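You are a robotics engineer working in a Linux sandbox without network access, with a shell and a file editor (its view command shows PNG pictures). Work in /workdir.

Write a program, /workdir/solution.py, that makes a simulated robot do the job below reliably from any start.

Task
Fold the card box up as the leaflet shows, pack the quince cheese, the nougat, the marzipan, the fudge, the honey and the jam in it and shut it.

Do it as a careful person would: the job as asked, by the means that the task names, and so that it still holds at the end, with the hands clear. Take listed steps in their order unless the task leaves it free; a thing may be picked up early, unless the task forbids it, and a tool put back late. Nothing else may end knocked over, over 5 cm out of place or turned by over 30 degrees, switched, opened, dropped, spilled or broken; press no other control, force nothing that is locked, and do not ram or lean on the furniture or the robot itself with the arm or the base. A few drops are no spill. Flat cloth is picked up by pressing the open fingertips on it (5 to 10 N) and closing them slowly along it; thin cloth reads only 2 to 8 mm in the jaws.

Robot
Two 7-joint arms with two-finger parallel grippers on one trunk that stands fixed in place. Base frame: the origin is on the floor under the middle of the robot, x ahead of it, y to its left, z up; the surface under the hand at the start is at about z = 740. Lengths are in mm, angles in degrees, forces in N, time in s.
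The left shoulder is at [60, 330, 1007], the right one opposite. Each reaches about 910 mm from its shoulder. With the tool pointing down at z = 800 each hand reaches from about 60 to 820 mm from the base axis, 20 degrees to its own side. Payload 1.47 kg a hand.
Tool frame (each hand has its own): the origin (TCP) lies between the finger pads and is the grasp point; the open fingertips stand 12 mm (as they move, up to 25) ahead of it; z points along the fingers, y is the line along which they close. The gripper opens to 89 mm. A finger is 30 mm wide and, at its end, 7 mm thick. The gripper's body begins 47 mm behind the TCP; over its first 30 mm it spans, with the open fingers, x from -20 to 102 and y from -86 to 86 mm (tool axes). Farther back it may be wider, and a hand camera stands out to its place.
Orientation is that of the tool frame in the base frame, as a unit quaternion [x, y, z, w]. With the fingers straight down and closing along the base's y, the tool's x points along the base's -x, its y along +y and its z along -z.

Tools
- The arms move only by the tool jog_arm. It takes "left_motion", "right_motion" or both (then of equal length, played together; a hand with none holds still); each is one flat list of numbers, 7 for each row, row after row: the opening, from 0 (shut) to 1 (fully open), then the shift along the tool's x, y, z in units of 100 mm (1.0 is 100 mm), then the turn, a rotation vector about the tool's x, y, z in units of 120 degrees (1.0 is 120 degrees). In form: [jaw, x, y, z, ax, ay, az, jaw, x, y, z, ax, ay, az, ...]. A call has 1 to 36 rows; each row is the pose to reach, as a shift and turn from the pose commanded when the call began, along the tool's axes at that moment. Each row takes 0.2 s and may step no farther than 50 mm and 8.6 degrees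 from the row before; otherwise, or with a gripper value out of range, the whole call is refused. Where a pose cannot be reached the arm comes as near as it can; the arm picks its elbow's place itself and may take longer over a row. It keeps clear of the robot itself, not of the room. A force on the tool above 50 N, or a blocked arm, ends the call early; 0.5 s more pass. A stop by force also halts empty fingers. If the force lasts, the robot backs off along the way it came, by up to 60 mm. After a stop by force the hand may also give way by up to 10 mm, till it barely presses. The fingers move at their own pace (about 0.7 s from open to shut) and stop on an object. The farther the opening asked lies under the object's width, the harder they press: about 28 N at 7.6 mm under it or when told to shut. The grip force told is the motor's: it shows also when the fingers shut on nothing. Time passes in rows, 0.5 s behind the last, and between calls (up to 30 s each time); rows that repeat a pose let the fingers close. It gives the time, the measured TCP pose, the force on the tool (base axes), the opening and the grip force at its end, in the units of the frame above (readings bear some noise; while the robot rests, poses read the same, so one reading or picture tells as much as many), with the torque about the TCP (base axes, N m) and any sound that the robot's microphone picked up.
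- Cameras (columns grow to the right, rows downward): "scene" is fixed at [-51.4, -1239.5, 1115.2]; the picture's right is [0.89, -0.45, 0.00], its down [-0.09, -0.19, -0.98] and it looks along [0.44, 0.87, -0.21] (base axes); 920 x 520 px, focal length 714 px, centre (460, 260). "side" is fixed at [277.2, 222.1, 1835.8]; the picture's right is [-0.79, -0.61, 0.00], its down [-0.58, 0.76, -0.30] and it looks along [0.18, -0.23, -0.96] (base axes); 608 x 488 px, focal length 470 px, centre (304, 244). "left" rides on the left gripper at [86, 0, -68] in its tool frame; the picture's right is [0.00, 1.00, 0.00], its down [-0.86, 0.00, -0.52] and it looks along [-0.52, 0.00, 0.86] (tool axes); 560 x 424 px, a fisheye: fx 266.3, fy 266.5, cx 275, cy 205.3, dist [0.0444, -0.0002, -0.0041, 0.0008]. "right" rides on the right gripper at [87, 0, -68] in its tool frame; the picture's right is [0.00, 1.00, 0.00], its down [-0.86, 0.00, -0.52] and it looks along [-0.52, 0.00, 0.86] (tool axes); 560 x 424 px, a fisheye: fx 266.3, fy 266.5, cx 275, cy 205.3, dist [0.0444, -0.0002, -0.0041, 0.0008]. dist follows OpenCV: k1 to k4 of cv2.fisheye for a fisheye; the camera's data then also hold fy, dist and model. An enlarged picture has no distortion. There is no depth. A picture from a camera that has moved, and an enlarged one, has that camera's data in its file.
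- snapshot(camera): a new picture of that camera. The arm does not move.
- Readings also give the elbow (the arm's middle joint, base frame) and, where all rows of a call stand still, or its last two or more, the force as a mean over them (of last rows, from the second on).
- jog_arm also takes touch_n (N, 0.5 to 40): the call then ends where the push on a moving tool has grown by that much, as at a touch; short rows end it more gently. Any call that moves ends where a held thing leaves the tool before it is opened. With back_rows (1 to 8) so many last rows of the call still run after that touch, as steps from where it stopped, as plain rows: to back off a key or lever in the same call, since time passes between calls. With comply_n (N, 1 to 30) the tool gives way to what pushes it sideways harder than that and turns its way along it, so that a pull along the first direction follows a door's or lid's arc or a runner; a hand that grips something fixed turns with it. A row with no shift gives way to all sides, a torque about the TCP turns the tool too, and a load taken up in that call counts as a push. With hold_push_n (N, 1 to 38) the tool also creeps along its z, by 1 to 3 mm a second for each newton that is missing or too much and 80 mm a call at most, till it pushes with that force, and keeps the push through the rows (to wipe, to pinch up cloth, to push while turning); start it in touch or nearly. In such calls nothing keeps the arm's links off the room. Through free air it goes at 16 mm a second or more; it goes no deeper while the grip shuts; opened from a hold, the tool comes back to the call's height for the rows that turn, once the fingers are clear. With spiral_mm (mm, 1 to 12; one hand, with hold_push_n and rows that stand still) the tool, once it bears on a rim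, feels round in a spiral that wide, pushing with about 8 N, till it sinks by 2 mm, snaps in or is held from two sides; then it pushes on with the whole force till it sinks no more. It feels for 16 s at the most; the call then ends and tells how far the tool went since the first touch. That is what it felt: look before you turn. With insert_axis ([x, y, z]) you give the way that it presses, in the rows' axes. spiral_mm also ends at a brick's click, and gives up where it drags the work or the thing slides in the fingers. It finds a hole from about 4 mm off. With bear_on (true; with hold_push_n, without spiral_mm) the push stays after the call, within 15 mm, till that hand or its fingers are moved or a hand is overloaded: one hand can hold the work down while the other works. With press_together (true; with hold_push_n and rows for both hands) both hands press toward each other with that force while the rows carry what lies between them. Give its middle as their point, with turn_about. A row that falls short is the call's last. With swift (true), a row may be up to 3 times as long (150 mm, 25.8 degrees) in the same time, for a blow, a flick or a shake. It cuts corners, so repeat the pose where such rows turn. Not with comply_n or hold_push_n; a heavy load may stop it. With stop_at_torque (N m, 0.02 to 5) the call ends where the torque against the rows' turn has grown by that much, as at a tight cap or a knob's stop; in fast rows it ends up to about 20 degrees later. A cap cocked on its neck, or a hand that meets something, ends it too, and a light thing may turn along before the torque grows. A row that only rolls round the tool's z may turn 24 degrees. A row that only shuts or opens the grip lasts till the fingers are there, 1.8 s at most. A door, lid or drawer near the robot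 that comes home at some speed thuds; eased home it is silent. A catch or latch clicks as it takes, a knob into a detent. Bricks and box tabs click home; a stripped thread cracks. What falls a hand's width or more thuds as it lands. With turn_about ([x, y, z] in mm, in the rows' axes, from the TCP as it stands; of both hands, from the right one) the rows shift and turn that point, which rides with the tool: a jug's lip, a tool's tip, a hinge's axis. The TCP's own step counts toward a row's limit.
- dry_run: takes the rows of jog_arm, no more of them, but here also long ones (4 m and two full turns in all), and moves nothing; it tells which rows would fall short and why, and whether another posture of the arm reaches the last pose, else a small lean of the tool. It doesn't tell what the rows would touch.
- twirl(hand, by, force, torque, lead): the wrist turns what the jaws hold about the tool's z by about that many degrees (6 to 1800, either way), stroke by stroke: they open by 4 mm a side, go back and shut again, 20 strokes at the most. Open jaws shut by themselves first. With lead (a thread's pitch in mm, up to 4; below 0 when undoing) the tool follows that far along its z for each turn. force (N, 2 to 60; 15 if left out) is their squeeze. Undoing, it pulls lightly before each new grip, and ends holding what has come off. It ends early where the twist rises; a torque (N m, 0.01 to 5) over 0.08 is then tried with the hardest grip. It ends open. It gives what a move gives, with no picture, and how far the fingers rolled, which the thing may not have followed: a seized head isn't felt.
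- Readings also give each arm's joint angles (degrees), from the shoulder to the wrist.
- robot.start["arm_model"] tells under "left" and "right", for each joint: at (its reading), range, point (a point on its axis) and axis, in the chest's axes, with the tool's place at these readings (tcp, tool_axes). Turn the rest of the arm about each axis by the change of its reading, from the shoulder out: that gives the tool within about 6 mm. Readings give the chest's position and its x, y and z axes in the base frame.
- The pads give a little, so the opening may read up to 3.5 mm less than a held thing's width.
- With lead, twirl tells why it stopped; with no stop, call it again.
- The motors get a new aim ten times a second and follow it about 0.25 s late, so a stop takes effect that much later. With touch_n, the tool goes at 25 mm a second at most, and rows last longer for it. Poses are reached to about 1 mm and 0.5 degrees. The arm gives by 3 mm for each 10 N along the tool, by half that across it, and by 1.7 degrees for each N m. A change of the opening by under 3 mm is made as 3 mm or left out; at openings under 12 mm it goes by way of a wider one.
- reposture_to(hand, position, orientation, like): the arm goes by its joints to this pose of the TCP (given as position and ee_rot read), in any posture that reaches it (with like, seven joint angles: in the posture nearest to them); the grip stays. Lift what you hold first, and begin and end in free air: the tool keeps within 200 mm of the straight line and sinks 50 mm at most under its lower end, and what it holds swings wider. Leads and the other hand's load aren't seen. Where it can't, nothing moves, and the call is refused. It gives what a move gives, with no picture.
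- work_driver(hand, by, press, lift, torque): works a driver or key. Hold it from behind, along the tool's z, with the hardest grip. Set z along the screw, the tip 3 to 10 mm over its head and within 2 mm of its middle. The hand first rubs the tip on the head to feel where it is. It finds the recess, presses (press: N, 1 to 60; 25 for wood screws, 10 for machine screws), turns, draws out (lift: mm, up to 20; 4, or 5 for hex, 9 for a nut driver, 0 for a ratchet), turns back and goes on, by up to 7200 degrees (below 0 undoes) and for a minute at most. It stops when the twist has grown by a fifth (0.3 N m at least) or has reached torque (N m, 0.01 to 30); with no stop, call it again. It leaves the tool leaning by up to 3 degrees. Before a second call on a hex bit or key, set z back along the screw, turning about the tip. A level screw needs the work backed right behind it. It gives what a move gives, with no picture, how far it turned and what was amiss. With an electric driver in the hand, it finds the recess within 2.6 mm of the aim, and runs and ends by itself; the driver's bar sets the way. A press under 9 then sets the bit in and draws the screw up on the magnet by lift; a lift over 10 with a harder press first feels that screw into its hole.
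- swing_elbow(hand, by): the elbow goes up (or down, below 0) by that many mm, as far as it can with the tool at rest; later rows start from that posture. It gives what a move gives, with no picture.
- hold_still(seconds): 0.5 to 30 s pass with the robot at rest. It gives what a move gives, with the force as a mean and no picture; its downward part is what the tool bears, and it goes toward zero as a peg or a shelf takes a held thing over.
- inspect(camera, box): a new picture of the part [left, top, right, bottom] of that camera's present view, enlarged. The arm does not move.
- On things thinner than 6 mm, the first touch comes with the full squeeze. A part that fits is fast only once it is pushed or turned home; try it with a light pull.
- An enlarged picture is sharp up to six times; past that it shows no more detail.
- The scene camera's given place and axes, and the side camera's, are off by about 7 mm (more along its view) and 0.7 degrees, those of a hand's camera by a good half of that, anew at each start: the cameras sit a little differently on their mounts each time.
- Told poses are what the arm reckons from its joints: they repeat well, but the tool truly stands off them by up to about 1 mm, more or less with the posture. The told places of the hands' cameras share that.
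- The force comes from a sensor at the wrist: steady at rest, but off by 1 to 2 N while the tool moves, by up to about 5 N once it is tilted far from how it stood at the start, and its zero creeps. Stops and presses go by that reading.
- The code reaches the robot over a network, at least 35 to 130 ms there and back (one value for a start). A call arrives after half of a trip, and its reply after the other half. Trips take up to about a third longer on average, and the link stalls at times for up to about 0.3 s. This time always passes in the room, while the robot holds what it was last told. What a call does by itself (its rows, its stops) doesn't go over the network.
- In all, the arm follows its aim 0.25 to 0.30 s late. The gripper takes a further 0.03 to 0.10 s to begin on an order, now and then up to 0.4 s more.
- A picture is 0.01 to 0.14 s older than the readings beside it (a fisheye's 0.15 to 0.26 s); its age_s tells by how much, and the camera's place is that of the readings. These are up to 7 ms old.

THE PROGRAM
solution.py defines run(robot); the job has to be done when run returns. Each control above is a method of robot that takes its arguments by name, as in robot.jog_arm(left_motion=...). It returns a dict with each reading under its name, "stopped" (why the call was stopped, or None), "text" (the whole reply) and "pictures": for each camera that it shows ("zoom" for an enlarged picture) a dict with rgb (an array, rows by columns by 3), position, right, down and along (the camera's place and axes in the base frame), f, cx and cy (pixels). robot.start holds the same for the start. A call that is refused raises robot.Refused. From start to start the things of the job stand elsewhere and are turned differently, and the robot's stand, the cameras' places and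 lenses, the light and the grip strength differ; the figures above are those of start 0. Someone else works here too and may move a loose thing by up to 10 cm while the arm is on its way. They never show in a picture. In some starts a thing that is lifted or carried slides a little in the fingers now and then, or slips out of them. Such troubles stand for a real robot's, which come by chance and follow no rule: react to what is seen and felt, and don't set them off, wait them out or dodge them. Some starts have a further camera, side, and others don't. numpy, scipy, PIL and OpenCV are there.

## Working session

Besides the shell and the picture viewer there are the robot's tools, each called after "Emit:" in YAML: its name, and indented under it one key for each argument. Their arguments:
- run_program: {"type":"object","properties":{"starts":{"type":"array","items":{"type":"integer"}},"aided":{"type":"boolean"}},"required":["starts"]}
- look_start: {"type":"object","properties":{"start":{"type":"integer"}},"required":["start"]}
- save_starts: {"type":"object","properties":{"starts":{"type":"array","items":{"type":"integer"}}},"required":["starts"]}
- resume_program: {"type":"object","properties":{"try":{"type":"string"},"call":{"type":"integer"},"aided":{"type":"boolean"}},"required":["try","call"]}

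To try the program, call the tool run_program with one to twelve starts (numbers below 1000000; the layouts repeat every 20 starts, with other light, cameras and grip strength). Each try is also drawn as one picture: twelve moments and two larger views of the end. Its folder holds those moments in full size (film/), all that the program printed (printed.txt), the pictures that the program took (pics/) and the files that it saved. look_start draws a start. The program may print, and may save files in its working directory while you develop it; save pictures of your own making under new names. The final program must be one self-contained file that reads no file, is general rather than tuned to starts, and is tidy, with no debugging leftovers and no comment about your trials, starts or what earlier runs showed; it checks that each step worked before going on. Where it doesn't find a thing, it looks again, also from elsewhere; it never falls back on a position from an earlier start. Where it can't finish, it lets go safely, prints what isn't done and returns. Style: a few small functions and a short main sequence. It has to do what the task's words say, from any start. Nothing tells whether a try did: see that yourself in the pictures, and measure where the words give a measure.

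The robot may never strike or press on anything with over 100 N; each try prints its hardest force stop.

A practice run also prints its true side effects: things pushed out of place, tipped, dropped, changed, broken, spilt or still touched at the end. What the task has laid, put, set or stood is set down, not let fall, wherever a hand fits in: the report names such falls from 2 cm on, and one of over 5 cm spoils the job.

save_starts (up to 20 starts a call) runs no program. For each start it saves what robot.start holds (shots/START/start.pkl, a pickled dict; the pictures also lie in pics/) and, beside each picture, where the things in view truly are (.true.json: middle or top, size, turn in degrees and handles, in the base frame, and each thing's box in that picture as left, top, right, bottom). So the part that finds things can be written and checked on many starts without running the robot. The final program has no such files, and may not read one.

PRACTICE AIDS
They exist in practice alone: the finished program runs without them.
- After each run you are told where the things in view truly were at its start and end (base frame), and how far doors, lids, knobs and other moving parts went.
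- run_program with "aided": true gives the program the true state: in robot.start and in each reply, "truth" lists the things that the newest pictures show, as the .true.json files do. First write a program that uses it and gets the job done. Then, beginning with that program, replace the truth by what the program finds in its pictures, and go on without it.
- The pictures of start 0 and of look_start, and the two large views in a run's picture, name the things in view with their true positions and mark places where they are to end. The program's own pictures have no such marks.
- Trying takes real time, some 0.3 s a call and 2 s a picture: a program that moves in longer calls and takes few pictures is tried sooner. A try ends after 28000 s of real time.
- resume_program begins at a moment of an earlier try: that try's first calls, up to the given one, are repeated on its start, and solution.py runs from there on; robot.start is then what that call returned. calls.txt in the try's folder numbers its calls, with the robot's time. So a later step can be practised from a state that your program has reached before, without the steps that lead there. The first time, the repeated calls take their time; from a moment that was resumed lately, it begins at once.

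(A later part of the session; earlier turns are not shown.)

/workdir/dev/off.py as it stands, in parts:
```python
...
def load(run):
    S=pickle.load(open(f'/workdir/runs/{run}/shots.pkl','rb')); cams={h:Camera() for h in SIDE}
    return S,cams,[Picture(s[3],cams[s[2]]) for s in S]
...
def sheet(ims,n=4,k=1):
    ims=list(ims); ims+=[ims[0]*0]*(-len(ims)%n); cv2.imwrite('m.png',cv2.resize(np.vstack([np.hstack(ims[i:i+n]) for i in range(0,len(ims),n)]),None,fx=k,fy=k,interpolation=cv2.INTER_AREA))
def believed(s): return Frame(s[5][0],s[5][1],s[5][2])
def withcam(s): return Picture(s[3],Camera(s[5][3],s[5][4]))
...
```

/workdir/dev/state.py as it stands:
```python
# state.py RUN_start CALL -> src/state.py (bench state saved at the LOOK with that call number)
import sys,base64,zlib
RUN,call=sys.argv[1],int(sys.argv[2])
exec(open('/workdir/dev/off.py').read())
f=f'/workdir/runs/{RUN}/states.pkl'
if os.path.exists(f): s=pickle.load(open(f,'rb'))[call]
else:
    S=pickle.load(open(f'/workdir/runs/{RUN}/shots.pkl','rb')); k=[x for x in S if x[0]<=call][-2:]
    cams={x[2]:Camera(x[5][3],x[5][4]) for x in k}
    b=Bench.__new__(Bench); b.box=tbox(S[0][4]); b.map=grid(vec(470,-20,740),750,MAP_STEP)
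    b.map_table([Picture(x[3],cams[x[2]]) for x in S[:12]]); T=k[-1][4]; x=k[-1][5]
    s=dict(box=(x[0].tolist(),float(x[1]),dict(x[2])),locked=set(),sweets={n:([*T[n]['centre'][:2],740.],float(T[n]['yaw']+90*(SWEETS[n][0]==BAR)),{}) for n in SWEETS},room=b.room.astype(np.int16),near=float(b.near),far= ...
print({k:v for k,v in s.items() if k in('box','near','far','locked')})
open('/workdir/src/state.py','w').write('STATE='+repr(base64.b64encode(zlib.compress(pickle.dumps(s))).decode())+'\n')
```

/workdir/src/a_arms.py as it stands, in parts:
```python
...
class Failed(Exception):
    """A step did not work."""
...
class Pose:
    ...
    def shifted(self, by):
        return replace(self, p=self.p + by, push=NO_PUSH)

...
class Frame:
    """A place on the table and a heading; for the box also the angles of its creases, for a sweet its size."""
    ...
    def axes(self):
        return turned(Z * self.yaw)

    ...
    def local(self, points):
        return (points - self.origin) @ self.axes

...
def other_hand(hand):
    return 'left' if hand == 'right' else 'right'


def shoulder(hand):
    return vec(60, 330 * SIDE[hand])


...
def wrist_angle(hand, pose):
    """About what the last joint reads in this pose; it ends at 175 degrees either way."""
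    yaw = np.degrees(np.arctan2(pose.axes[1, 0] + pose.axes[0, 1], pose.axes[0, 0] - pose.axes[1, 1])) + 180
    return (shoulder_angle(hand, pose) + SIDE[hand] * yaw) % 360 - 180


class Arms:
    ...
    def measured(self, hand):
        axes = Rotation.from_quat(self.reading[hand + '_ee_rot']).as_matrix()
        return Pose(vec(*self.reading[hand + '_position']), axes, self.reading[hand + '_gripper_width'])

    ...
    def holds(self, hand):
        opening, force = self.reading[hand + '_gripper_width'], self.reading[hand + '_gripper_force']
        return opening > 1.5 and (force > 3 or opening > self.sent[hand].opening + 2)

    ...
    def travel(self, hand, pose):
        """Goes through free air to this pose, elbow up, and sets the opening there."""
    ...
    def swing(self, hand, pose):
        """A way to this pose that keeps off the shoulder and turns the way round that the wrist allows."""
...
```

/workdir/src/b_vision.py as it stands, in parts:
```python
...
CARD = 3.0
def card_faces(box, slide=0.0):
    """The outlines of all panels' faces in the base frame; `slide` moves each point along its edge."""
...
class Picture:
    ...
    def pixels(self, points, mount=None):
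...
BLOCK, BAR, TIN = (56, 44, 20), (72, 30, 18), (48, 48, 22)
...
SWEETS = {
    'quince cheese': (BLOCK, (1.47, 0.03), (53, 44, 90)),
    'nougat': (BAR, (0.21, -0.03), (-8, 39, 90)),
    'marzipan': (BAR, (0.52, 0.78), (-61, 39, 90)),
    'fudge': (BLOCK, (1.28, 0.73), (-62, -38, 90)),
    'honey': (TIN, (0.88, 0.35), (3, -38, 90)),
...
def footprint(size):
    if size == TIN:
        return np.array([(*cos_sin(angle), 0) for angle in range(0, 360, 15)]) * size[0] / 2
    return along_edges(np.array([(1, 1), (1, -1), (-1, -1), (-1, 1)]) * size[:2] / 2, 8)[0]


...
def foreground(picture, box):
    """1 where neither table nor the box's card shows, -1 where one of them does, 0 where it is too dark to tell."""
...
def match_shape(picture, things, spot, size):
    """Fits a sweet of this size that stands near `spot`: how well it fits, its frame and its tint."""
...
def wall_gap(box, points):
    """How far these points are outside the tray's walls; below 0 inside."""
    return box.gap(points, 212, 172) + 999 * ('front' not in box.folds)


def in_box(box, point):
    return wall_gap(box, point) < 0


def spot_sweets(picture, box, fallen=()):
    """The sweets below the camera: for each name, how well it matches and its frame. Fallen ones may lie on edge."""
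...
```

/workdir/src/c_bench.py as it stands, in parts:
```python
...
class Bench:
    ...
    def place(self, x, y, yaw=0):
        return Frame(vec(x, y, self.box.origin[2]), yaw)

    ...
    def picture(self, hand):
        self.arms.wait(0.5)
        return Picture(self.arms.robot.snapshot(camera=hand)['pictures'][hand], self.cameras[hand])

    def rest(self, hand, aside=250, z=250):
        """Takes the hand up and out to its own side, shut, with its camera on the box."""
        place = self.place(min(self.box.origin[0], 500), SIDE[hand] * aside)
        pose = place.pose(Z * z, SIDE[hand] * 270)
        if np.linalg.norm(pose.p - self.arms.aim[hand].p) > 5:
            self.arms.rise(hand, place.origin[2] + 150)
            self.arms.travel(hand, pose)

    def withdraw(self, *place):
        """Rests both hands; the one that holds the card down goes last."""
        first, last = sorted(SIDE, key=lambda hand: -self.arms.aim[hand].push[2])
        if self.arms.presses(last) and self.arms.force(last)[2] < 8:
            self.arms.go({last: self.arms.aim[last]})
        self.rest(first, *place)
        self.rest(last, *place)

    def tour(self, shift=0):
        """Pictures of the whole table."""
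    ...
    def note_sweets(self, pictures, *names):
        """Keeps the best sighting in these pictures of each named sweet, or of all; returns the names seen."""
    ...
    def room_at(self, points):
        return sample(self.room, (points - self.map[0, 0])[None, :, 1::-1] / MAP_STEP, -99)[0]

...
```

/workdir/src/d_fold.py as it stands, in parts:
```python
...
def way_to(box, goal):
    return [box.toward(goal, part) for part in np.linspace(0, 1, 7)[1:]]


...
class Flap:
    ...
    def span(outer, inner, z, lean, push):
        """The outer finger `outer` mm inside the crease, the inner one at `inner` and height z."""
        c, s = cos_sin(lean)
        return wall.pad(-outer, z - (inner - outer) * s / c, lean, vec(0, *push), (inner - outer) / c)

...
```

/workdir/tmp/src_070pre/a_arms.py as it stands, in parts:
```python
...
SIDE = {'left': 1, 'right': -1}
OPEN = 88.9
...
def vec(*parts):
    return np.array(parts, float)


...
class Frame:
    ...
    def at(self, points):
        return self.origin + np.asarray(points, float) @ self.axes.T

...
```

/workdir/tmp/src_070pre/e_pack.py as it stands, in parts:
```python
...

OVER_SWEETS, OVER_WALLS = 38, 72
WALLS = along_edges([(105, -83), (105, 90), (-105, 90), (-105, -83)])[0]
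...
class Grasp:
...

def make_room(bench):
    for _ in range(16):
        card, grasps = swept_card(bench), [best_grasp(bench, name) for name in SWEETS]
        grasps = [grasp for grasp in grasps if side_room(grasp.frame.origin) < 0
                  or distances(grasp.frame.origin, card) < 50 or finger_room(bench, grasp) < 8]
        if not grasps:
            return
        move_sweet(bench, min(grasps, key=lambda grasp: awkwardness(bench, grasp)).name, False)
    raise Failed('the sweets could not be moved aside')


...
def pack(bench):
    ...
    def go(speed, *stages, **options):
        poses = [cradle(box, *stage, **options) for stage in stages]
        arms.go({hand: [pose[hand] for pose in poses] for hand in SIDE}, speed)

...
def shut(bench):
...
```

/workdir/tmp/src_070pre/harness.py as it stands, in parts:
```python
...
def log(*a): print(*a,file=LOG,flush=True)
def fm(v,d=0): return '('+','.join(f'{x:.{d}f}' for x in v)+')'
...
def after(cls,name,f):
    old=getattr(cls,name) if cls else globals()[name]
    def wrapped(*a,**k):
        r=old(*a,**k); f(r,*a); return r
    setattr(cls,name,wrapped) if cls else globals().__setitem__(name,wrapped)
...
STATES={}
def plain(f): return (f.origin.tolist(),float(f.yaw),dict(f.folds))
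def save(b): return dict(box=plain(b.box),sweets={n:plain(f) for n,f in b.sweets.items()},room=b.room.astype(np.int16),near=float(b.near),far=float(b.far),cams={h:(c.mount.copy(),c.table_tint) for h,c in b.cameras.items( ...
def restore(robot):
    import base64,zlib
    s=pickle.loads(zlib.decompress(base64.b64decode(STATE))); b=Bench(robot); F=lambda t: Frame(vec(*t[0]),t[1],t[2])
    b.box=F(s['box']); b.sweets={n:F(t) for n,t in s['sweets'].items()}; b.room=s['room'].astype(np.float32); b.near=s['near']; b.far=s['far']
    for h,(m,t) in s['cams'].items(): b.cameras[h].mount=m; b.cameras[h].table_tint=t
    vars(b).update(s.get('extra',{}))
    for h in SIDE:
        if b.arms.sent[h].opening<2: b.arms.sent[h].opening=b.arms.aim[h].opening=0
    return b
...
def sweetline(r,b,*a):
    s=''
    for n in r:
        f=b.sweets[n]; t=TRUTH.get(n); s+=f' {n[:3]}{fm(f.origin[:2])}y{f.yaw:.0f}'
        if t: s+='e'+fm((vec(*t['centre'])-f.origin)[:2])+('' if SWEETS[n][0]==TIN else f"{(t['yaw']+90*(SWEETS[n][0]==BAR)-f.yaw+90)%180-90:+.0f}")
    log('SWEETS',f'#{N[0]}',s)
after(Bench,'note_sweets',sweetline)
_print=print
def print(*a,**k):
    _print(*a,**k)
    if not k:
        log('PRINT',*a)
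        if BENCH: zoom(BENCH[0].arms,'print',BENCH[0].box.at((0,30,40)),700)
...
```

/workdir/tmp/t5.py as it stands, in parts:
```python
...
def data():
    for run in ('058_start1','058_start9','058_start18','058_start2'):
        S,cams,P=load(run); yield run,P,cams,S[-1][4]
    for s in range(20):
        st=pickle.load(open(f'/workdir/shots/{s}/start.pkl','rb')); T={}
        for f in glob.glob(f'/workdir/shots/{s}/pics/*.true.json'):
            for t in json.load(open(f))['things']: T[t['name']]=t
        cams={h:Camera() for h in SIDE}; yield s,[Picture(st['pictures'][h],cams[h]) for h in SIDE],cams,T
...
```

```bash
cd /workdir && python3 - <<'E'
f='src/e_pack.py'; s=open(f).read()
i=s.index("OVER_SWEETS, OVER_WALLS"); j=s.index("def make_room")
new='''OVER_WALLS, LANE = 63, -26


@dataclass
class Grasp:
    """A hand on a sweet: the sweet's frame turned to the hand's yaw, and the width that the fingers span.

    The fingers lean by `lean`, come down `slack` wider, and hold it `aside` of its middle and `high` over its foot.
    """
    name: str
    hand: str
    frame: Frame
    width: float
    lean: float
    slack: float
    aside: float
    high: float = 3

    @property
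    def lengthwise(self):
        return self.width > self.frame.size[1]

    def pose(self, z=0, slack=-5, frame=None):
        """The hand's pose with the sweet's foot at this height."""
        tip = (self.aside, 0, z + self.high + 0.26 * abs(self.lean))
        return (frame or self.frame).pose(tip, lean=(self.lean, 0), opening=min(self.width + slack, OPEN))


def distances(points, others):
    """From each point to the nearest of the others, seen from above."""
    others = np.reshape(others, (-1, 3))
    return np.linalg.norm(points[..., None, :2] - others[:, :2], axis=-1).min(axis=-1, initial=999)


def over_sweets(bench):
    return max(sweet.size[2] for sweet in bench.sweets.values()) + 10


def finger_room(bench, grasp):
    """The gap between the open fingers and the other sweets or the tray's walls."""
    fingers = grasp.frame.at([(grasp.aside + u, side * ((grasp.width + grasp.slack) / 2 + v), 0)
                              for u, v, side in product((-15, 0, 15), (0, 13), (1, -1))])
    gaps = [sweet.gap(fingers, *sweet.size[:2], TIN[0] / 2 * (sweet.size == TIN))
            for name, sweet in bench.sweets.items() if name != grasp.name]
    return np.min([*gaps, wall_gap(bench.box, fingers) * np.sign(wall_gap(bench.box, grasp.frame.origin))])


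def awkwardness(bench, grasp):
    pose = grasp.pose()
    wrist = np.linalg.norm((pose.p - 250 * pose.axes[:, 2])[:2] - shoulder(grasp.hand))
    body = pose.p + np.array([(95, 0, -60), (0, 65, -50), (0, -65, -50), (-50, 0, -110)]) @ pose.axes.T
    u, v, _ = bench.box.local(body).T
    near_lid = np.clip(np.minimum(v - 110, 160 - abs(u)), 0, 50) * ('back' in bench.box.folds)
    near_leaflet = np.clip(10 - bench.room_at(body), 0, 50) * (body[:, 0] > bench.far - 20)
    turn, room = wrist_angle(grasp.hand, pose), finger_room(bench, grasp)
    return (8 * max(0, 10 - room) + 60 * max(0, 2 - room) + sum(near_lid + near_leaflet)
            + 3 * max(0, wrist - 660, 235 - wrist) + abs(turn + 110) / 10 + 999 * (abs(turn) > 160)
            + abs(grasp.lean) + 30 * grasp.lengthwise + 6 * abs(grasp.aside) - 5 * grasp.slack)


def best_grasp(bench, name):
    sweet = bench.sweets[name]
    hand = 'left' if sweet.origin[1] > 0 else 'right'
    turns = range(0, 360, 15 if sweet.size == TIN else 90)
    leans = (0, -20, 20) if wall_gap(bench.box, sweet.origin) > 100 else (0,)
    grasps = [Grasp(name, hand, replace(sweet, yaw=sweet.yaw + turn), sweet.size[turn % 180 == 0], *manner)
              for turn, *manner in product(turns, leans, (16, 8), (0, -8, 8))]
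    return min(grasps, key=lambda grasp: awkwardness(bench, grasp))


def find(bench, grasp, shift):
    """Looks for the sweet from right above, then from higher up, then all over the table."""
    bench.rest(other_hand(grasp.hand))
    for z in (107, 257):
        bench.arms.travel(grasp.hand, grasp.pose(z))
        if bench.note_sweets([bench.picture(grasp.hand)], grasp.name):
            return True
    return grasp.name in bench.note_sweets(bench.tour(shift))


def sight(bench, name):
    """Chooses a grasp for the sweet, once it has been seen where it was expected."""
    for shift in (0, 15, 30, -15):
        expected = best_grasp(bench, name)
        with suppress(Failed):
            seen, grasp = find(bench, expected, shift), best_grasp(bench, name)
            if seen and grasp.hand == expected.hand and distances(grasp.frame.origin, expected.frame.origin) < 25:
                return grasp
    raise Failed(f'the {name} was not found')


def pick(bench, grasp):
    arms, hand, around = bench.arms, grasp.hand, grasp.pose(0, grasp.slack)
    if distances(arms.aim[hand].p, around.p) > 25:
        arms.travel(hand, grasp.pose(107))
    above = OVER_WALLS if wall_gap(bench.box, grasp.frame.origin) < 70 else over_sweets(bench)
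    arms.go({hand: arms.swing(hand, around.shifted(87 * Z)) + [around.shifted(above * Z)]})
    arms.go({hand: around}, touch=4)
    grasp.high += max(0, arms.aim[hand].p[2] - around.p[2])
    arms.go({hand: [grasp.pose()] * 4})
    if not arms.holds(hand) or abs(arms.measured(hand).opening - grasp.width) > 5:
        raise Failed(f'the {grasp.name} was not gripped squarely')
    carry(bench, grasp, grasp.pose(over_sweets(bench)))
    if wall_gap(bench.box, grasp.frame.origin) < 70:
        clear = doorway(bench, grasp, grasp.frame.yaw)[-1 if in_box(bench.box, grasp.frame.origin) else 0]
        carry(bench, grasp, clear)


def carry(bench, grasp, way, touch=None):
    """Carries the sweet, and keeps note of where it would be if it slipped."""
    arms = bench.arms
    try:
        arms.go({grasp.hand: way}, 150, touch, carrying=True)
    finally:
        below = bench.place(*arms.measured(grasp.hand).p[:2]).origin
        bench.sweets[grasp.name] = replace(bench.sweets[grasp.name], origin=below)
    if not arms.holds(grasp.hand):
        raise Failed(f'the {grasp.name} slipped out')


def set_down(bench, grasp, spot):
    """Lowers the sweet till it stands, and lets go; where something is in its way, lifts it again and says no."""
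    arms, hand = bench.arms, grasp.hand
    carry(bench, grasp, grasp.pose(-grasp.high - 1, frame=spot), touch=3)
    if arms.measured(hand).p[2] > grasp.pose(13, frame=spot).p[2]:
        carry(bench, grasp, grasp.pose(over_sweets(bench), frame=spot))
        return False
    arms.go({hand: [replace(arms.sent[hand], opening=grasp.width + 6)] * 3 + [grasp.pose(87, 6, spot)]})
    bench.sweets[grasp.name] = replace(spot, yaw=spot.yaw + 90 * grasp.lengthwise, size=grasp.frame.size)
    return True


def swept_card(bench):
    """Points of the card on its way to where it is needed next."""
    goal = bench.packing_place if bench.box.folds else bench.folding_place
    return np.vstack([face[::3] for frame in [bench.box, *way_to(bench.box, goal)] for face in card_faces(frame)[::2]])


def side_room(points):
    """How far these points are outside the strip that the hands and the card need."""
    return np.maximum(points[..., 1] - 410, -280 - points[..., 1])


def doorway(bench, grasp, yaw):
    """The poses that take the sweet in over the side wall, in front of the lid; it has room to turn at both ends."""
    low, inside = over_sweets(bench), min(60, 83 - grasp.width / 2)
    return [grasp.pose(z, frame=Frame(bench.box.at((-SIDE[grasp.hand] * u, LANE, CARD)), yaw))
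            for u, z in ((180, low), (180, OVER_WALLS), (inside, OVER_WALLS), (inside, low))]


def free_spot(bench, grasp):
    """Free table well to the side, within the hand's reach."""
    spots = bench.map[::2, ::2].reshape(-1, 3)
    spots = spots[(SIDE[grasp.hand] * spots[:, 1] > 200) & (bench.room_at(spots) > 30)]
    reach = np.linalg.norm(spots[:, :2] - shoulder(grasp.hand), axis=1)
    others = [frame.origin for other, frame in bench.sweets.items() if other != grasp.name]
    margins = [2 * (bench.room_at(spots) - 55), side_room(spots) - 20, reach - 260, 2 * (600 - reach),
               3 * (distances(spots, swept_card(bench)) - 60), 3 * (distances(spots, others) - 100)]
    x, y, _ = spots[np.argmax(np.minimum(margins, 0).sum(axis=0) - distances(spots, grasp.frame.origin) / 20)]
    return bench.place(x, y, SIDE[grasp.hand] * 90)


def park(bench, grasp):
    """Sets the held sweet down well to the side."""
    arms, spot = bench.arms, free_spot(bench, grasp)
    if in_box(bench.box, arms.aim[grasp.hand].p):
        first, *way = doorway(bench, grasp, bench.box.yaw + 90)[::-1]
        carry(bench, grasp, arms.swing(grasp.hand, first) + way)
    carry(bench, grasp, arms.swing(grasp.hand, grasp.pose(over_sweets(bench), frame=spot)))
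    if not set_down(bench, grasp, spot):
        raise Failed(f'there was no room for the {grasp.name}')


def put_in(bench, grasp):
    """Carries the held sweet in over the side wall and sets it in its place."""
    arms, box, (u, v, heading) = bench.arms, bench.box, SWEETS[grasp.name][2]
    yaw = box.yaw + heading + 180 * (heading == 0 and grasp.hand == 'left')
    first, *way = doorway(bench, grasp, yaw)[-1 if in_box(box, grasp.frame.origin) else 0:]
    before, spot = (Frame(box.at((u, along, CARD)), yaw) for along in (LANE, v))
    way += [grasp.pose(over_sweets(bench), frame=frame) for frame in (before, spot)]
    carry(bench, grasp, arms.swing(grasp.hand, first) + way)
    if set_down(bench, grasp, spot):
        bench.packed.add(grasp.name)
    else:
        park(bench, grasp)


def move_sweet(bench, name, packing):
    """One try at moving a sweet aside or into the box; a sweet that is awkward to hold goes aside first."""
    arms, grasp = bench.arms, sight(bench, name)
    try:
        pick(bench, grasp)
        (put_in if packing and not grasp.lean and not grasp.lengthwise else park)(bench, grasp)
    except Failed as failure:
        print('Interrupted:', failure)
        bench.fallen.add(name)
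        for hand in filter(arms.holds, SIDE):
            arms.go({hand: arms.aim[hand].shifted(Z * (bench.box.origin[2] + 22 - arms.aim[hand].p[2]))}, touch=3)
        bench.withdraw()


'''
s=s[:i]+new+s[j:]
open(f,'w').write(s)
E
sed -i "s/if k in ('packed','sizes')/if k in ('packed','fallen')/; s/def plain(f): return (f.origin.tolist(),float(f.yaw),dict(f.folds))/def plain(f): return (f.origin.tolist(),float(f.yaw),dict(f.folds),f.size)/; s/F=lambda t: Frame(vec(\*t\[0\]),t\[1\],t\[2\])/F=lambda t: Frame(vec(*t[0]),*t[1:])/" src/harness.py
python3 - <<'E'
f='/workdir/src/harness.py'; s=open(f).read()
s=s.replace("    vars(b).update(s.get('extra',{}))","    for n,f in b.sweets.items(): f.size=f.size or SWEETS[n][0]\n    vars(b).update(s.get('extra',{}))")
s=s.replace("s+=f' {n[:3]}{fm(f.origin[:2])}y{f.yaw:.0f}'","s+=f' {n[:3]}{fm(f.origin[:2])}y{f.yaw:.0f}'+(' EDGE' if f.size!=SWEETS[n][0] else '')+(f' tilt{t[\"tilt\"]}' if t and t.get('tilt') else '')")
s=s.replace("_print=print\n","after(None,'sight',lambda g,b,*a: log('GRASP',g.name,g.hand,f'yaw{g.frame.yaw:.0f} w{g.width} lean{g.lean} slack{g.slack} aside{g.aside} room{finger_room(b,g):.0f} awk{awkwardness(b,g):.0f}',fm(b.box.local(g.frame.origin))))\n_print=print\n")
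open(f,'w').write(s)
E
grep -n "LOOK" runs/069_start44/log.txt | sed -n 12,22p; grep -n "^ *4[0-9][0-9]" runs/069_start45/calls.txt | sed -n 80,90p | cut -c1-100
```

```text
239:LOOK #299 0.77 box(404.5,-111.0,739.6)y-0.3 err(0.5,2.0)
258:LOOK #321 0.79 box(404.3,-111.2,739.6)y-0.2 err(0.7,2.2) Rw=61
277:LOOK #344 0.79 box(403.6,-111.1,739.6)y-1.1 err(0.4,2.1) Lw=11
296:LOOK #367 0.83 box(403.0,-111.5,739.6)y-1.9 err(0.9,2.6) Lw=54
318:LOOK #392 0.79 box(402.8,-111.8,739.6)y-1.8 err(1.1,1.9) flap=124/99
337:LOOK #414 0.73 box(402.9,-113.3,739.6)y-2.1 err(0.1,1.4) bw=41 lid=5/6
345:LOOK #425 0.97 box(399.9,18.8,739.6)y-90.4 err(-1.2,-0.9)
359:LOOK #443 0.95 box(399.8,18.6,739.6)y-90.3 err(-1.4,-0.8)
373:LOOK #461 0.94 box(400.0,19.0,739.6)y-90.5 err(-1.0,-1.0)
387:LOOK #479 0.95 box(399.9,18.6,739.6)y-90.3 err(-1.4,-0.9)
401:LOOK #497 0.98 box(399.8,18.5,739.6)y-90.3 err(-1.5,-0.8)
479:479 916.6 s jog_arm
480:480 919.1 s jog_arm
481:481 922.5 s reposture_to
482:482 923.5 s jog_arm
483:483 924.6 s hold_still
484:484 924.6 s snapshot
485:485 925.7 s hold_still
486:486 925.7 s snapshot
487:487 927.4 s jog_arm
488:488 928.3 s reposture_to
489:489 930.7 s reposture_to
```

```bash
cd /workdir && python3 dev/state.py 069_start44 425 && cat > src/exp.py <<'E'

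DROPS={'quince cheese':92,'nougat':100,'marzipan':85,'fudge':98,'honey':95,'jam':116}
_put_in=put_in
def put_in(bench,grasp):
    at=DROPS.pop(grasp.name,None)
    if at is None: return _put_in(bench,grasp)
    arms,box,heading=bench.arms,bench.box,SWEETS[grasp.name][2][2]
    yaw=box.yaw+heading+180*(heading==0 and grasp.hand=='left')
    first,up,*_=doorway(bench,grasp,yaw)
    over=grasp.pose(OVER_WALLS,frame=Frame(box.at((-SIDE[grasp.hand]*at,LANE,CARD)),yaw))
    carry(bench,grasp,arms.swing(grasp.hand,first)+[up,over])
    arms.go({grasp.hand:[replace(over,opening=grasp.width+12)]*3})
    raise Failed('test drop')
def experiment(robot):
    b=restore(robot)
    try:
        pack(b); shut(b)
    except Failed as f: print('FAILED',f)
E
dev/mk exp; grep "^425 " runs/069_start44/calls.txt
```

```text
{'box': ([399.9050748917429, 18.803099717285225, 739.6413601349979], -90.40864659457641, {('side', 1): 90, ('side', -1): 90, ('ear', 1, -1): 90, ('ear', -1, -1): 90, 'rim': 90, 'front': 90, 'inner': 90, ('ear', 1, 1): 93, ('ear', -1, 1): 93, ('wing', 1): 63, ('wing', -1): 63, 'flap': 97, 'back': 37, 'lid': 6}), 'near': 284.0, 'far': 758.0}
425 831.5 s snapshot
```

Emit:
resume_program:
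  try: "069_start44"
  call: 425
  aided: true

```text
start 44: the program ran to its end; ended at 832 s after 0 calls; force stops 0; side effects: none; picture: runs/070_start44/film.png
truly, at the start (base frame, mm): card box middle [466.0, -213.0, 741.0], turned 21.0 degrees; quince cheese middle [538.0, 416.0, 750.0], turned 67.0 degrees; card box inside top [465.0, -211.0, 743.0], turned 21.0 degrees; nougat middle [376.0, 282.0, 749.0], turned -29.0 degrees; marzipan middle [634.0, 63.0, 749.0], turned -160.0 degrees; fudge middle [372.0, -470.0, 750.0], turned 27.0 degrees; honey middle [481.0, -515.0, 751.0], turned 162.0 degrees; jam middle [586.0, -492.0, 751.0], turned -115.0 degrees; card box lid flap middle [345.0, 101.0, 741.0], turned to 0.0 degrees (shut 90.0, open 0.0); card box left front ear middle [385.0, -370.0, 741.0], turned to -0.0 degrees (shut 90.0, open 0.0); card box lid middle [383.0, 1.0, 741.0], turned to -0.0 degrees (shut 90.0, open 0.0); card box left side middle [342.0, -261.0, 741.0], turned to 0.0 degrees (shut 90.0, open 0.0); card box right lid wing middle [496.0, 48.0, 741.0], turned to 0.0 degrees (shut 90.0, open 0.0); card box front wall middle [508.0, -323.0, 741.0], turned to -0.0 degrees (shut 90.0, open 0.0); card box wall top middle [518.0, -349.0, 741.0], turned to -0.0 degrees (shut 90.0, open 0.0); card box inner wall middle [528.0, -376.0, 741.0], turned to -0.0 degrees (shut 90.0, open 0.0)
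truly, at the end (base frame, mm): card box middle [399.0, 20.0, 741.0], turned -90.0 degrees; quince cheese middle [538.0, 416.0, 750.0], turned 67.0 degrees; card box inside top [401.0, 20.0, 743.0], turned -90.0 degrees; nougat middle [380.0, 428.0, 749.0], turned 0.0 degrees; marzipan middle [644.0, 428.0, 749.0], turned 180.0 degrees; fudge middle [372.0, -470.0, 750.0], turned 27.0 degrees; honey middle [481.0, -515.0, 751.0], turned 162.0 degrees; jam middle [586.0, -492.0, 751.0], turned -115.0 degrees; card box left lid wing middle [586.0, 133.0, 846.0], turned to 59.4 degrees (shut 90.0, open 0.0); card box left side middle [399.0, 127.0, 767.0], turned to 89.6 degrees (shut 90.0, open 0.0); card box right lid wing middle [586.0, -91.0, 846.0], turned to 61.9 degrees (shut 90.0, open 0.0); card box right side middle [400.0, -86.0, 767.0], turned to 90.0 degrees (shut 90.0, open 0.0); card box left back ear middle [484.0, 99.0, 767.0], turned to 97.1 degrees (shut 90.0, open 0.0); card box left front ear middle [311.0, 97.0, 767.0], turned to 89.6 degrees (shut 90.0, open 0.0); card box right back ear middle [485.0, -58.0, 767.0], turned to 95.2 degrees (shut 90.0, open 0.0); card box right front ear middle [311.0, -57.0, 767.0], turned to 89.6 degrees (shut 90.0, open 0.0)
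truly, parts that move: card box lid flap turns from 90 (shut) to 0 (open) degrees: 0 at the start, 0 to 166.9 on the way, 97.4 at the end; card box left front ear turns from 90 (shut) to 0 (open) degrees: -0 at the start, -21.7 to 148.4 on the way, 89.6 at the end; card box lid turns from 90 (shut) to 0 (open) degrees: -0 at the start, -1 to 19.1 on the way, 6.3 at the end; card box left side turns from 90 (shut) to 0 (open) degrees: 0 at the start, 0 to 144.2 on the way, 89.6 at the end; card box right lid wing turns from 90 (shut) to 0 (open) degrees: 0 at the start, 0 to 113.5 on the way, 61.9 at the end; card box front wall turns from 90 (shut) to 0 (open) degrees: -0 at the start, -0 to 90.1 on the way, 89.4 at the end; card box wall top turns from 90 (shut) to 0 (open) degrees: -0 at the start, -0 to 115.5 on the way, 90.2 at the end; card box inner wall turns from 90 (shut) to 0 (open) degrees: -0 at the start, -0 to 108.8 on the way, 89 at the end
```

```bash
cd /workdir; cat runs/070_start44/log.txt; cat runs/070_start44/printed.txt
```

```text
EXC Traceback (most recent call last):
  File "solution.py", line 1454, in run
    try: (globals().get('experiment') or _run)(Spy(robot))
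         ~~~~~~~~~~~~~~~~~~~~~~~~~~~~~~~~~~~~~^^^^^^^^^^^^
  File "solution.py", line 1474, in experiment
    pack(b); shut(b)
    ~~~~^^^
  File "solution.py", line 1242, in pack
    move_sweet(bench, next(name for name in SWEETS if name not in bench.packed), True)
                      ~~~~^^^^^^^^^^^^^^^^^^^^^^^^^^^^^^^^^^^^^^^^^^^^^^^^^^^^^
StopIteration
```

```bash
cd /workdir && sed -i "s/extra={k:v for/extra={k:set(v) for/" src/harness.py && sed -i "s/    b=restore(robot)$/    b=restore(robot); b.packed=set()/" src/exp.py && dev/mk exp
```

```text
(no output)
```

Emit:
resume_program:
  try: "069_start44"
  call: 425
  aided: true

```text
start 44: the program ran to its end; ended at 3001 s after 1152 calls; force stops 0; side effects: sweets fudge was dropped, not set down; fudge was let fall 5 cm into its place; picture: runs/071_start44/film.png
truly, at the start (base frame, mm): card box middle [466.0, -213.0, 741.0], turned 21.0 degrees; quince cheese middle [538.0, 416.0, 750.0], turned 67.0 degrees; card box inside top [465.0, -211.0, 743.0], turned 21.0 degrees; nougat middle [376.0, 282.0, 749.0], turned -29.0 degrees; marzipan middle [634.0, 63.0, 749.0], turned -160.0 degrees; fudge middle [372.0, -470.0, 750.0], turned 27.0 degrees; honey middle [481.0, -515.0, 751.0], turned 162.0 degrees; jam middle [586.0, -492.0, 751.0], turned -115.0 degrees; card box lid flap middle [345.0, 101.0, 741.0], turned to 0.0 degrees (shut 90.0, open 0.0); card box left front ear middle [385.0, -370.0, 741.0], turned to -0.0 degrees (shut 90.0, open 0.0); card box lid middle [383.0, 1.0, 741.0], turned to -0.0 degrees (shut 90.0, open 0.0); card box left side middle [342.0, -261.0, 741.0], turned to 0.0 degrees (shut 90.0, open 0.0); card box right lid wing middle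 [496.0, 48.0, 741.0], turned to 0.0 degrees (shut 90.0, open 0.0); card box front wall middle [508.0, -323.0, 741.0], turned to -0.0 degrees (shut 90.0, open 0.0); card box wall top middle [518.0, -349.0, 741.0], turned to -0.0 degrees (shut 90.0, open 0.0); card box inner wall middle [528.0, -376.0, 741.0], turned to -0.0 degrees (shut 90.0, open 0.0)
truly, at the end (base frame, mm): card box middle [418.0, 29.0, 741.0], turned -86.0 degrees; quince cheese middle [459.0, -24.0, 753.0], turned 3.0 degrees; card box inside top [419.0, 29.0, 743.0], turned -86.0 degrees; nougat middle [453.0, 37.0, 752.0], turned -87.0 degrees; marzipan middle [450.0, 90.0, 752.0], turned -87.0 degrees; fudge middle [394.0, -63.0, 765.0], turned -177.0 degrees; honey middle [481.0, -515.0, 751.0], turned 162.0 degrees; jam middle [586.0, -492.0, 751.0], turned -115.0 degrees; card box left lid wing middle [598.0, 153.0, 845.0], turned to 59.3 degrees (shut 90.0, open 0.0); card box left side middle [411.0, 136.0, 767.0], turned to 89.5 degrees (shut 90.0, open 0.0); card box left back ear middle [497.0, 113.0, 767.0], turned to 97.1 degrees (shut 90.0, open 0.0); card box right side middle [424.0, -76.0, 767.0], turned to 91.5 degrees (shut 90.0, open 0.0); card box right lid wing middle [611.0, -70.0, 846.0], turned to 61.9 degrees (shut 90.0, open 0.0); card box right front ear middle [334.0, -53.0, 766.0], turned to 89.6 degrees (shut 90.0, open 0.0); card box wall top middle [329.0, 24.0, 793.0], turned to 90.5 degrees (shut 90.0, open 0.0); card box right back ear middle [508.0, -43.0, 766.0], turned to 95.2 degrees (shut 90.0, open 0.0)
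truly, parts that move: card box lid flap turns from 90 (shut) to 0 (open) degrees: 0 at the start, 0 to 97.4 on the way, 97.4 at the end; card box left front ear turns from 90 (shut) to 0 (open) degrees: -0 at the start, -0 to 89.6 on the way, 89.6 at the end; card box lid turns from 90 (shut) to 0 (open) degrees: -0 at the start, -0 to 5.5 on the way, 5.5 at the end; card box left side turns from 90 (shut) to 0 (open) degrees: 0 at the start, 0 to 89.6 on the way, 89.5 at the end; card box right lid wing turns from 90 (shut) to 0 (open) degrees: 0 at the start, 0 to 61.9 on the way, 61.9 at the end; card box front wall turns from 90 (shut) to 0 (open) degrees: -0 at the start, -0 to 89.5 on the way, 89.4 at the end; card box wall top turns from 90 (shut) to 0 (open) degrees: -0 at the start, -0 to 90.5 on the way, 90.5 at the end; card box inner wall turns from 90 (shut) to 0 (open) degrees: -0 at the start, -0 to 89 on the way, 88.7 at the end
Interrupted: test drop
Interrupted: test drop
Interrupted: test drop
Interrupted: test drop
Interrupted: the fudge was not gripped squarely
Interrupted: the fudge was not gripped squarely
Interrupted: the fudge was not gripped squarely
Interrupted: the fudge was not gripped squarely
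Interrupted: the fudge was not gripped squarely
Interrupted: the fudge was not gripped squarely
Interrupted: the fudge was not gripped squarely
Interrupted: the fudge was not gripped squarely
Interrupted: the fudge was not gripped squarely
Interrupted: the fudge was not gripped squarely
Interrupted: the fudge was not gripped squarely
Interrupted: the fudge was not gripped squarely
Interrupted: the fudge was not gripped squarely
Interrupted: the fudge was not gripped squarely
Interrupted: the fudge was not gripped squarely
FAILED these are still outside: honey, jam, fudge
```

```bash
cd /workdir; grep -E "^(GRASP|SWEETS|PRINT|LOOK)|stopped|pick|TILT" runs/071_start44/log.txt | cut -c1-170 | head -120; ls runs/071_start44/*.png
```

```text
SWEETS #4  qui(540,418)y68e(-2,-2)-1
GRASP quince cheese left yaw68 w44 lean0 slack16 aside0 room44 awk-79 (-400,137,0)
#5 t843 pick:1116 | (399,20)y-90  | L:w60 R:w0 
#6 t845 pick:1117 | (399,20)y-90  | L:w60 R:w0 
#7 t846 pick:1119 | (399,20)y-90  | L:w44 R:w0 
PRINT Interrupted: test drop
LOOK #19 0.95 box(399.7,18.7,739.6)y-90.3 err(-1.3,-0.7)
SWEETS #23  qui(373,65)y4 tilt180e(-1,-2)+0
SWEETS #26  qui(376,63)y4 tilt180e(-4,0)+0
GRASP quince cheese left yaw4 w44 lean0 slack16 aside0 room18 awk-77 (-44,-24,3)
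#27 t877 pick:1116 | (399,20)y-90  | L:w60 R:w0 
#28 t880 pick:1117 | (399,20)y-90  | L:w60 R:w0 
#29 t882 pick:1119 | (400,21)y-90  | L:w44 R:w0 
#33 t890 carry:1132 | (400,20)y-90  | L:w44 R:w0 stopped in row 2 (left hand): the force on the tool changed by as much
LOOK #41 0.94 box(400.0,18.6,739.6)y-90.2 err(-1.4,0.0)
SWEETS #45  nou(381,430)y88e(-1,-2)+2
GRASP nougat left yaw88 w30 lean0 slack16 aside0 room211 awk-80 (-411,-21,0)
#46 t912 pick:1116 | (400,20)y-90  | L:w46 R:w0 
#47 t914 pick:1117 | (400,20)y-90  | L:w46 R:w0 
#48 t915 pick:1119 | (400,20)y-90  | L:w29 R:w0 
PRINT Interrupted: test drop
LOOK #60 0.95 box(399.8,18.7,739.6)y-90.2 err(-1.3,0.2)
SWEETS #64  nou(375,90)y0 EDGE tilt180e(-2,-1)+0
SWEETS #68  nou(375,89)y0 tilt180e(-2,0)+0
GRASP nougat left yaw90 w72 lean0 slack16 aside0 room4 awk7 (-70,-25,3)
#69 t954 pick:1116 | (400,20)y-90  | L:w88 R:w0 
#70 t957 pick:1117 | (399,21)y-90  | L:w88 R:w0 stopped in row 2 (left hand): the force on the tool changed by as much
#71 t959 pick:1119 | (399,21)y-90  | L:w70 R:w0 
#76 t973 carry:1132 | (399,21)y-90  | L:w70 R:w0 stopped in row 2 (left hand): the force on the tool changed by as much
LOOK #84 0.95 box(399.1,19.2,739.6)y-90.1 err(-1.8,-0.1)
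SWEETS #88  nou(378,429)y0 tilt180e(1,0)+0
GRASP nougat left yaw180 w30 lean0 slack16 aside0 room236 awk-71 (-410,-22,0)
#89 t993 pick:1116 | (399,21)y-90  | L:w46 R:w0 
#90 t994 pick:1117 | (399,21)y-90  | L:w46 R:w0 
#91 t996 pick:1119 | (399,21)y-90  | L:w29 R:w0 
#95 t1008 carry:1132 | (399,21)y-90  | L:w29 R:w0 stopped in row 2 (left hand): the force on the tool changed by as much
LOOK #103 0.97 box(399.2,19.0,739.6)y-90.2 err(-2.0,-0.2)
SWEETS #107  mar(646,430)y88e(-2,-2)+2
GRASP marzipan left yaw88 w30 lean0 slack16 aside0 room317 awk-79 (-412,246,0)
#108 t1030 pick:1116 | (399,21)y-90  | L:w46 R:w0 
#109 t1032 pick:1117 | (399,21)y-90  | L:w46 R:w0 
#110 t1033 pick:1119 | (399,21)y-90  | L:w30 R:w0 
PRINT Interrupted: test drop
LOOK #122 0.95 box(399.1,18.9,739.6)y-90.1 err(-2.1,-0.1)
SWEETS #126  mar(373,107)y0e(-2,-2)+0
GRASP marzipan left yaw90 w72 lean0 slack16 aside0 room2 awk16 (-88,-27,3)
#127 t1070 pick:1116 | (399,21)y-90  | L:w88 R:w0 
#128 t1074 pick:1117 | (398,21)y-89  | L:w88 R:w0 stopped in row 2 (left hand): the force on the tool changed by as much
#129 t1076 pick:1119 | (398,21)y-89  | L:w72 R:w0 
#134 t1090 carry:1132 | (398,21)y-89  | L:w72 R:w0 stopped in row 2 (left hand): the force on the tool changed by as much
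LOOK #142 0.93 box(397.9,19.4,739.6)y-89.8 err(-1.6,0.1)
SWEETS #146  mar(365,426)y0e(2,0)+0
GRASP marzipan left yaw180 w30 lean0 slack16 aside0 room264 awk-71 (-407,-31,0)
#147 t1110 pick:1116 | (398,21)y-89  | L:w46 R:w0 
#148 t1112 pick:1117 | (398,21)y-89  | L:w46 R:w0 
#149 t1114 pick:1119 | (398,21)y-89  | L:w30 R:w0 
#153 t1126 carry:1132 | (398,21)y-89  | L:w30 R:w0 stopped in row 2 (left hand): the force on the tool changed by as much
LOOK #163 0.97 box(398.2,19.0,739.6)y-89.8 err(-2.0,-0.2)
SWEETS #167  fud(370,-472)y28e(2,2)-1
GRASP fudge right yaw208 w44 lean0 slack16 aside0 room55 awk-74 (491,-31,0)
#168 t1154 pick:1116 | (398,21)y-89  | L:w0 R:w60 
#169 t1156 pick:1117 | (398,21)y-89  | L:w0 R:w60 
#170 t1158 pick:1119 | (398,21)y-89  | L:w0 R:w43 
PRINT Interrupted: test drop
LOOK #182 0.95 box(398.0,19.3,739.6)y-89.8 err(-1.7,-0.0)
SWEETS #186 
SWEETS #189 
SWEETS #226  mar(435,81)y0e(-2,-1)+0 hon(481,-519)y0e(-0,4) qui(438,-38)y0 tilt180e(-0,4)+0 fud(373,-72)y0 EDGE tilt90e(-3,2)+1 jam(584,-497)y0e(2,5) nou(436,28)y0 tilt18
GRASP fudge right yaw270 w56 lean0 slack16 aside0 room-3 awk377 (91,-26,3)
#228 t1266 pick:1114 | (398,21)y-89  | L:w0 R:w51 
#228 t1266 pick:1114 T | (398,21)y-89  | L:w0 R:w51 
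#229 t1268 pick:1116 | (398,21)y-89  | L:w0 R:w72 
#230 t1269 pick:1117 | (398,21)y-89  | L:w0 R:F(-1,0,2)w72 stopped in row 1 (right hand): the force on the tool changed by as muc
#231 t1271 pick:1119 | (399,21)y-89  | L:w0 R:F(-1,0,1)w51 
PRINT Interrupted: the fudge was not gripped squarely
LOOK #240 0.96 box(399.6,19.5,739.6)y-89.5 err(-1.5,-0.6)
SWEETS #244 
SWEETS #247 
SWEETS #284  mar(437,81)y0e(-2,-0)+1 hon(481,-520)y0e(-0,5) qui(440,-37)y0 tilt180e(-1,3)+1 fud(375,-70)y0 EDGE tilt90e(-3,0)+1 jam(585,-497)y0e(1,5) nou(436,28)y0 tilt18
GRASP fudge right yaw270 w56 lean0 slack16 aside0 room-4 awk394 (89,-25,3)
#286 t1376 pick:1114 | (399,21)y-89  | L:w0 R:w51 
#286 t1376 pick:1114 T | (399,21)y-89  | L:w0 R:w51 
#287 t1377 pick:1116 | (399,21)y-89  | L:w0 R:w72 
#288 t1379 pick:1117 | (399,21)y-89  | L:w0 R:w72 stopped in row 1 (right hand): the force on the tool changed by as muc
#289 t1380 pick:1119 | (400,21)y-89  | L:w0 R:F(-1,0,2)w52 
PRINT Interrupted: the fudge was not gripped squarely
LOOK #298 0.95 box(400.3,19.5,739.6)y-89.4 err(-1.5,-0.3)
SWEETS #302 
SWEETS #305 
SWEETS #342  mar(436,81)y0e(-1,-0)+1 hon(478,-523)y0e(3,8) qui(440,-36)y0 tilt180e(-0,3)+1 fud(376,-71)y0 EDGE tilt90e(-4,1)+1 jam(584,-498)y0e(2,6) nou(438,29)y0 tilt180
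GRASP fudge right yaw270 w56 lean0 slack16 aside0 room-2 awk312 (90,-25,3)
#344 t1490 pick:1114 | (400,21)y-89  | L:w0 R:w51 
#344 t1490 pick:1114 T | (400,21)y-89  | L:w0 R:w51 
#345 t1492 pick:1116 | (400,21)y-89  | L:w0 R:w72 
#346 t1494 pick:1117 | (400,21)y-89  | L:w0 R:F(-1,0,2)w72 stopped in row 1 (right hand): the force on the tool changed by as muc
#347 t1495 pick:1119 | (403,22)y-89  | L:w0 R:F(-0,2,2)w51 
PRINT Interrupted: the fudge was not gripped squarely
LOOK #356 0.95 box(403.7,20.9,739.6)y-89.0 err(-1.1,-0.6)
SWEETS #360 
SWEETS #363 
SWEETS #400  mar(439,83)y0e(-1,-1)+1 hon(481,-520)y0e(-0,4) qui(443,-35)y0 tilt180e(1,3)+1 fud(379,-70)y0 EDGE tilt90e(-3,1)+1 jam(584,-498)y0e(2,6) nou(440,31)y0 tilt180
GRASP fudge right yaw270 w56 lean0 slack16 aside0 room-1 awk251 (91,-27,3)
#402 t1604 pick:1114 | (403,22)y-89  | L:w0 R:w51 
#402 t1604 pick:1114 T | (403,22)y-89  | L:w0 R:w51 
#403 t1606 pick:1116 | (403,22)y-89  | L:w0 R:w72 
#404 t1607 pick:1117 | (403,22)y-89  | L:w0 R:F(-1,-0,2)w72 stopped in row 1 (right hand): the force on the tool changed by as muc
#405 t1609 pick:1119 | (403,23)y-89  | L:w0 R:w51 
PRINT Interrupted: the fudge was not gripped squarely
LOOK #414 0.94 box(403.4,21.0,739.6)y-89.1 err(-2.0,-0.3)
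SWEETS #418 
SWEETS #421 
SWEETS #458  mar(439,84)y0e(-1,-2)+1 hon(479,-522)y0e(2,8) qui(444,-35)y0 tilt180e(-1,3)+1 fud(377,-70)y0 EDGE tilt90e(-1,2)+1 jam(585,-497)y0e(1,5) nou(440,30)y0 tilt180
GRASP fudge right yaw270 w56 lean0 slack16 aside0 room-2 awk309 (90,-27,3)
#460 t1716 pick:1114 | (403,23)y-89  | L:w0 R:w50 
#460 t1716 pick:1114 T | (403,23)y-89  | L:w0 R:w50 
#461 t1718 pick:1116 | (403,23)y-89  | L:w0 R:w72 
#462 t1720 pick:1117 | (403,23)y-89  | L:w0 R:F(-2,0,3)w72 stopped in row 1 (right hand): the force on the tool changed by as muc
#463 t1721 pick:1119 | (405,23)y-88  | L:w0 R:F(-0,0,2)w51 
PRINT Interrupted: the fudge was not gripped squarely
LOOK #472 0.94 box(405.2,21.5,739.6)y-88.8 err(-1.5,-0.2)
runs/071_start44/film.png
runs/071_start44/z_012_print.png
runs/071_start44/z_053_print.png
runs/071_start44/z_1027_print.png
runs/071_start44/z_1085_print.png
runs/071_start44/z_1143_print.png
runs/071_start44/z_1152_print.png
runs/071_start44/z_115_print.png
runs/071_start44/z_175_print.png
runs/071_start44/z_233_print.png
runs/071_start44/z_291_print.png
runs/071_start44/z_349_print.png
runs/071_start44/z_407_print.png
runs/071_start44/z_465_print.png
runs/071_start44/z_523_print.png
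runs/071_start44/z_581_print.png
runs/071_start44/z_683_print.png
runs/071_start44/z_702_print.png
runs/071_start44/z_765_print.png
runs/071_start44/z_823_print.png
runs/071_start44/z_925_print.png
```

```bash
cd /workdir && cat > tmp/t32.py <<'E'
exec(open('/workdir/dev/off.py').read())
np.set_printoptions(precision=2)
S=pickle.load(open(f'/workdir/runs/071_start44/shots.pkl','rb')); ims=[]; fg=[]
for n in (186,189,244,64):
    s=[x for x in S if x[0]==n][0]; p=withcam(s); box=believed(s)
    f=spot_sweets(p,box,set(SWEETS)); im=p.data['rgb'][:,:,::-1].copy()
    for name,(sc,fr) in f.items():
        cv2.polylines(im,[p.pixels(fr.at(footprint(fr.size)+Z*fr.size[2])).astype(np.int32)],True,(0,255,0))
    th=foreground(p,box); name='fudge' if n>100 else 'nougat'; t=s[4][name]; a,b,c=SWEETS[name][0]
    for size in ((a,b,c),(a,c,b)): print(n,size,match_shape(p,th,vec(*t['centre'][:2],743),size))
    ims.append(im); fg.append(np.dstack([(th+1)*127]*3).astype(np.uint8))
sheet(ims+fg,4,0.8)
E
python3 tmp/t32.py
```

```text
186 (56, 44, 20) (np.float32(0.6101955), Frame(origin=array([372.5, -85. , 743. ]), yaw=0, folds={}, size=(56, 44, 20)), array([1.66, 1.03], dtype=float32))
186 (56, 20, 44) (np.float32(0.50883627), Frame(origin=array([371.25, -71.25, 743.  ]), yaw=176, folds={}, size=(56, 20, 44)), array([1.67, 1.04], dtype=float32))
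189 (56, 44, 20) (np.float32(0.5922799), Frame(origin=array([371.25, -82.5 , 743.  ]), yaw=168, folds={}, size=(56, 44, 20)), array([1.48, 0.91], dtype=float32))
189 (56, 20, 44) (np.float32(0.54390717), Frame(origin=array([371.25, -81.25, 743.  ]), yaw=4, folds={}, size=(56, 20, 44)), array([1.49, 0.92], dtype=float32))
244 (56, 44, 20) (np.float32(0.54264593), Frame(origin=array([359.5 , -83.75, 743.  ]), yaw=80, folds={}, size=(56, 44, 20)), array([1.65, 1.03], dtype=float32))
244 (56, 20, 44) (np.float32(0.46997872), Frame(origin=array([370.75, -71.25, 743.  ]), yaw=0, folds={}, size=(56, 20, 44)), array([1.66, 1.04], dtype=float32))
64 (72, 30, 18) (np.float32(0.7941127), Frame(origin=array([374.25,  91.5 , 743.  ]), yaw=176, folds={}, size=(72, 30, 18)), array([0.37, 0.03], dtype=float32))
64 (72, 18, 30) (np.float32(0.9046243), Frame(origin=array([374.25,  90.25, 743.  ]), yaw=0, folds={}, size=(72, 18, 30)), array([0.37, 0.02], dtype=float32))
```

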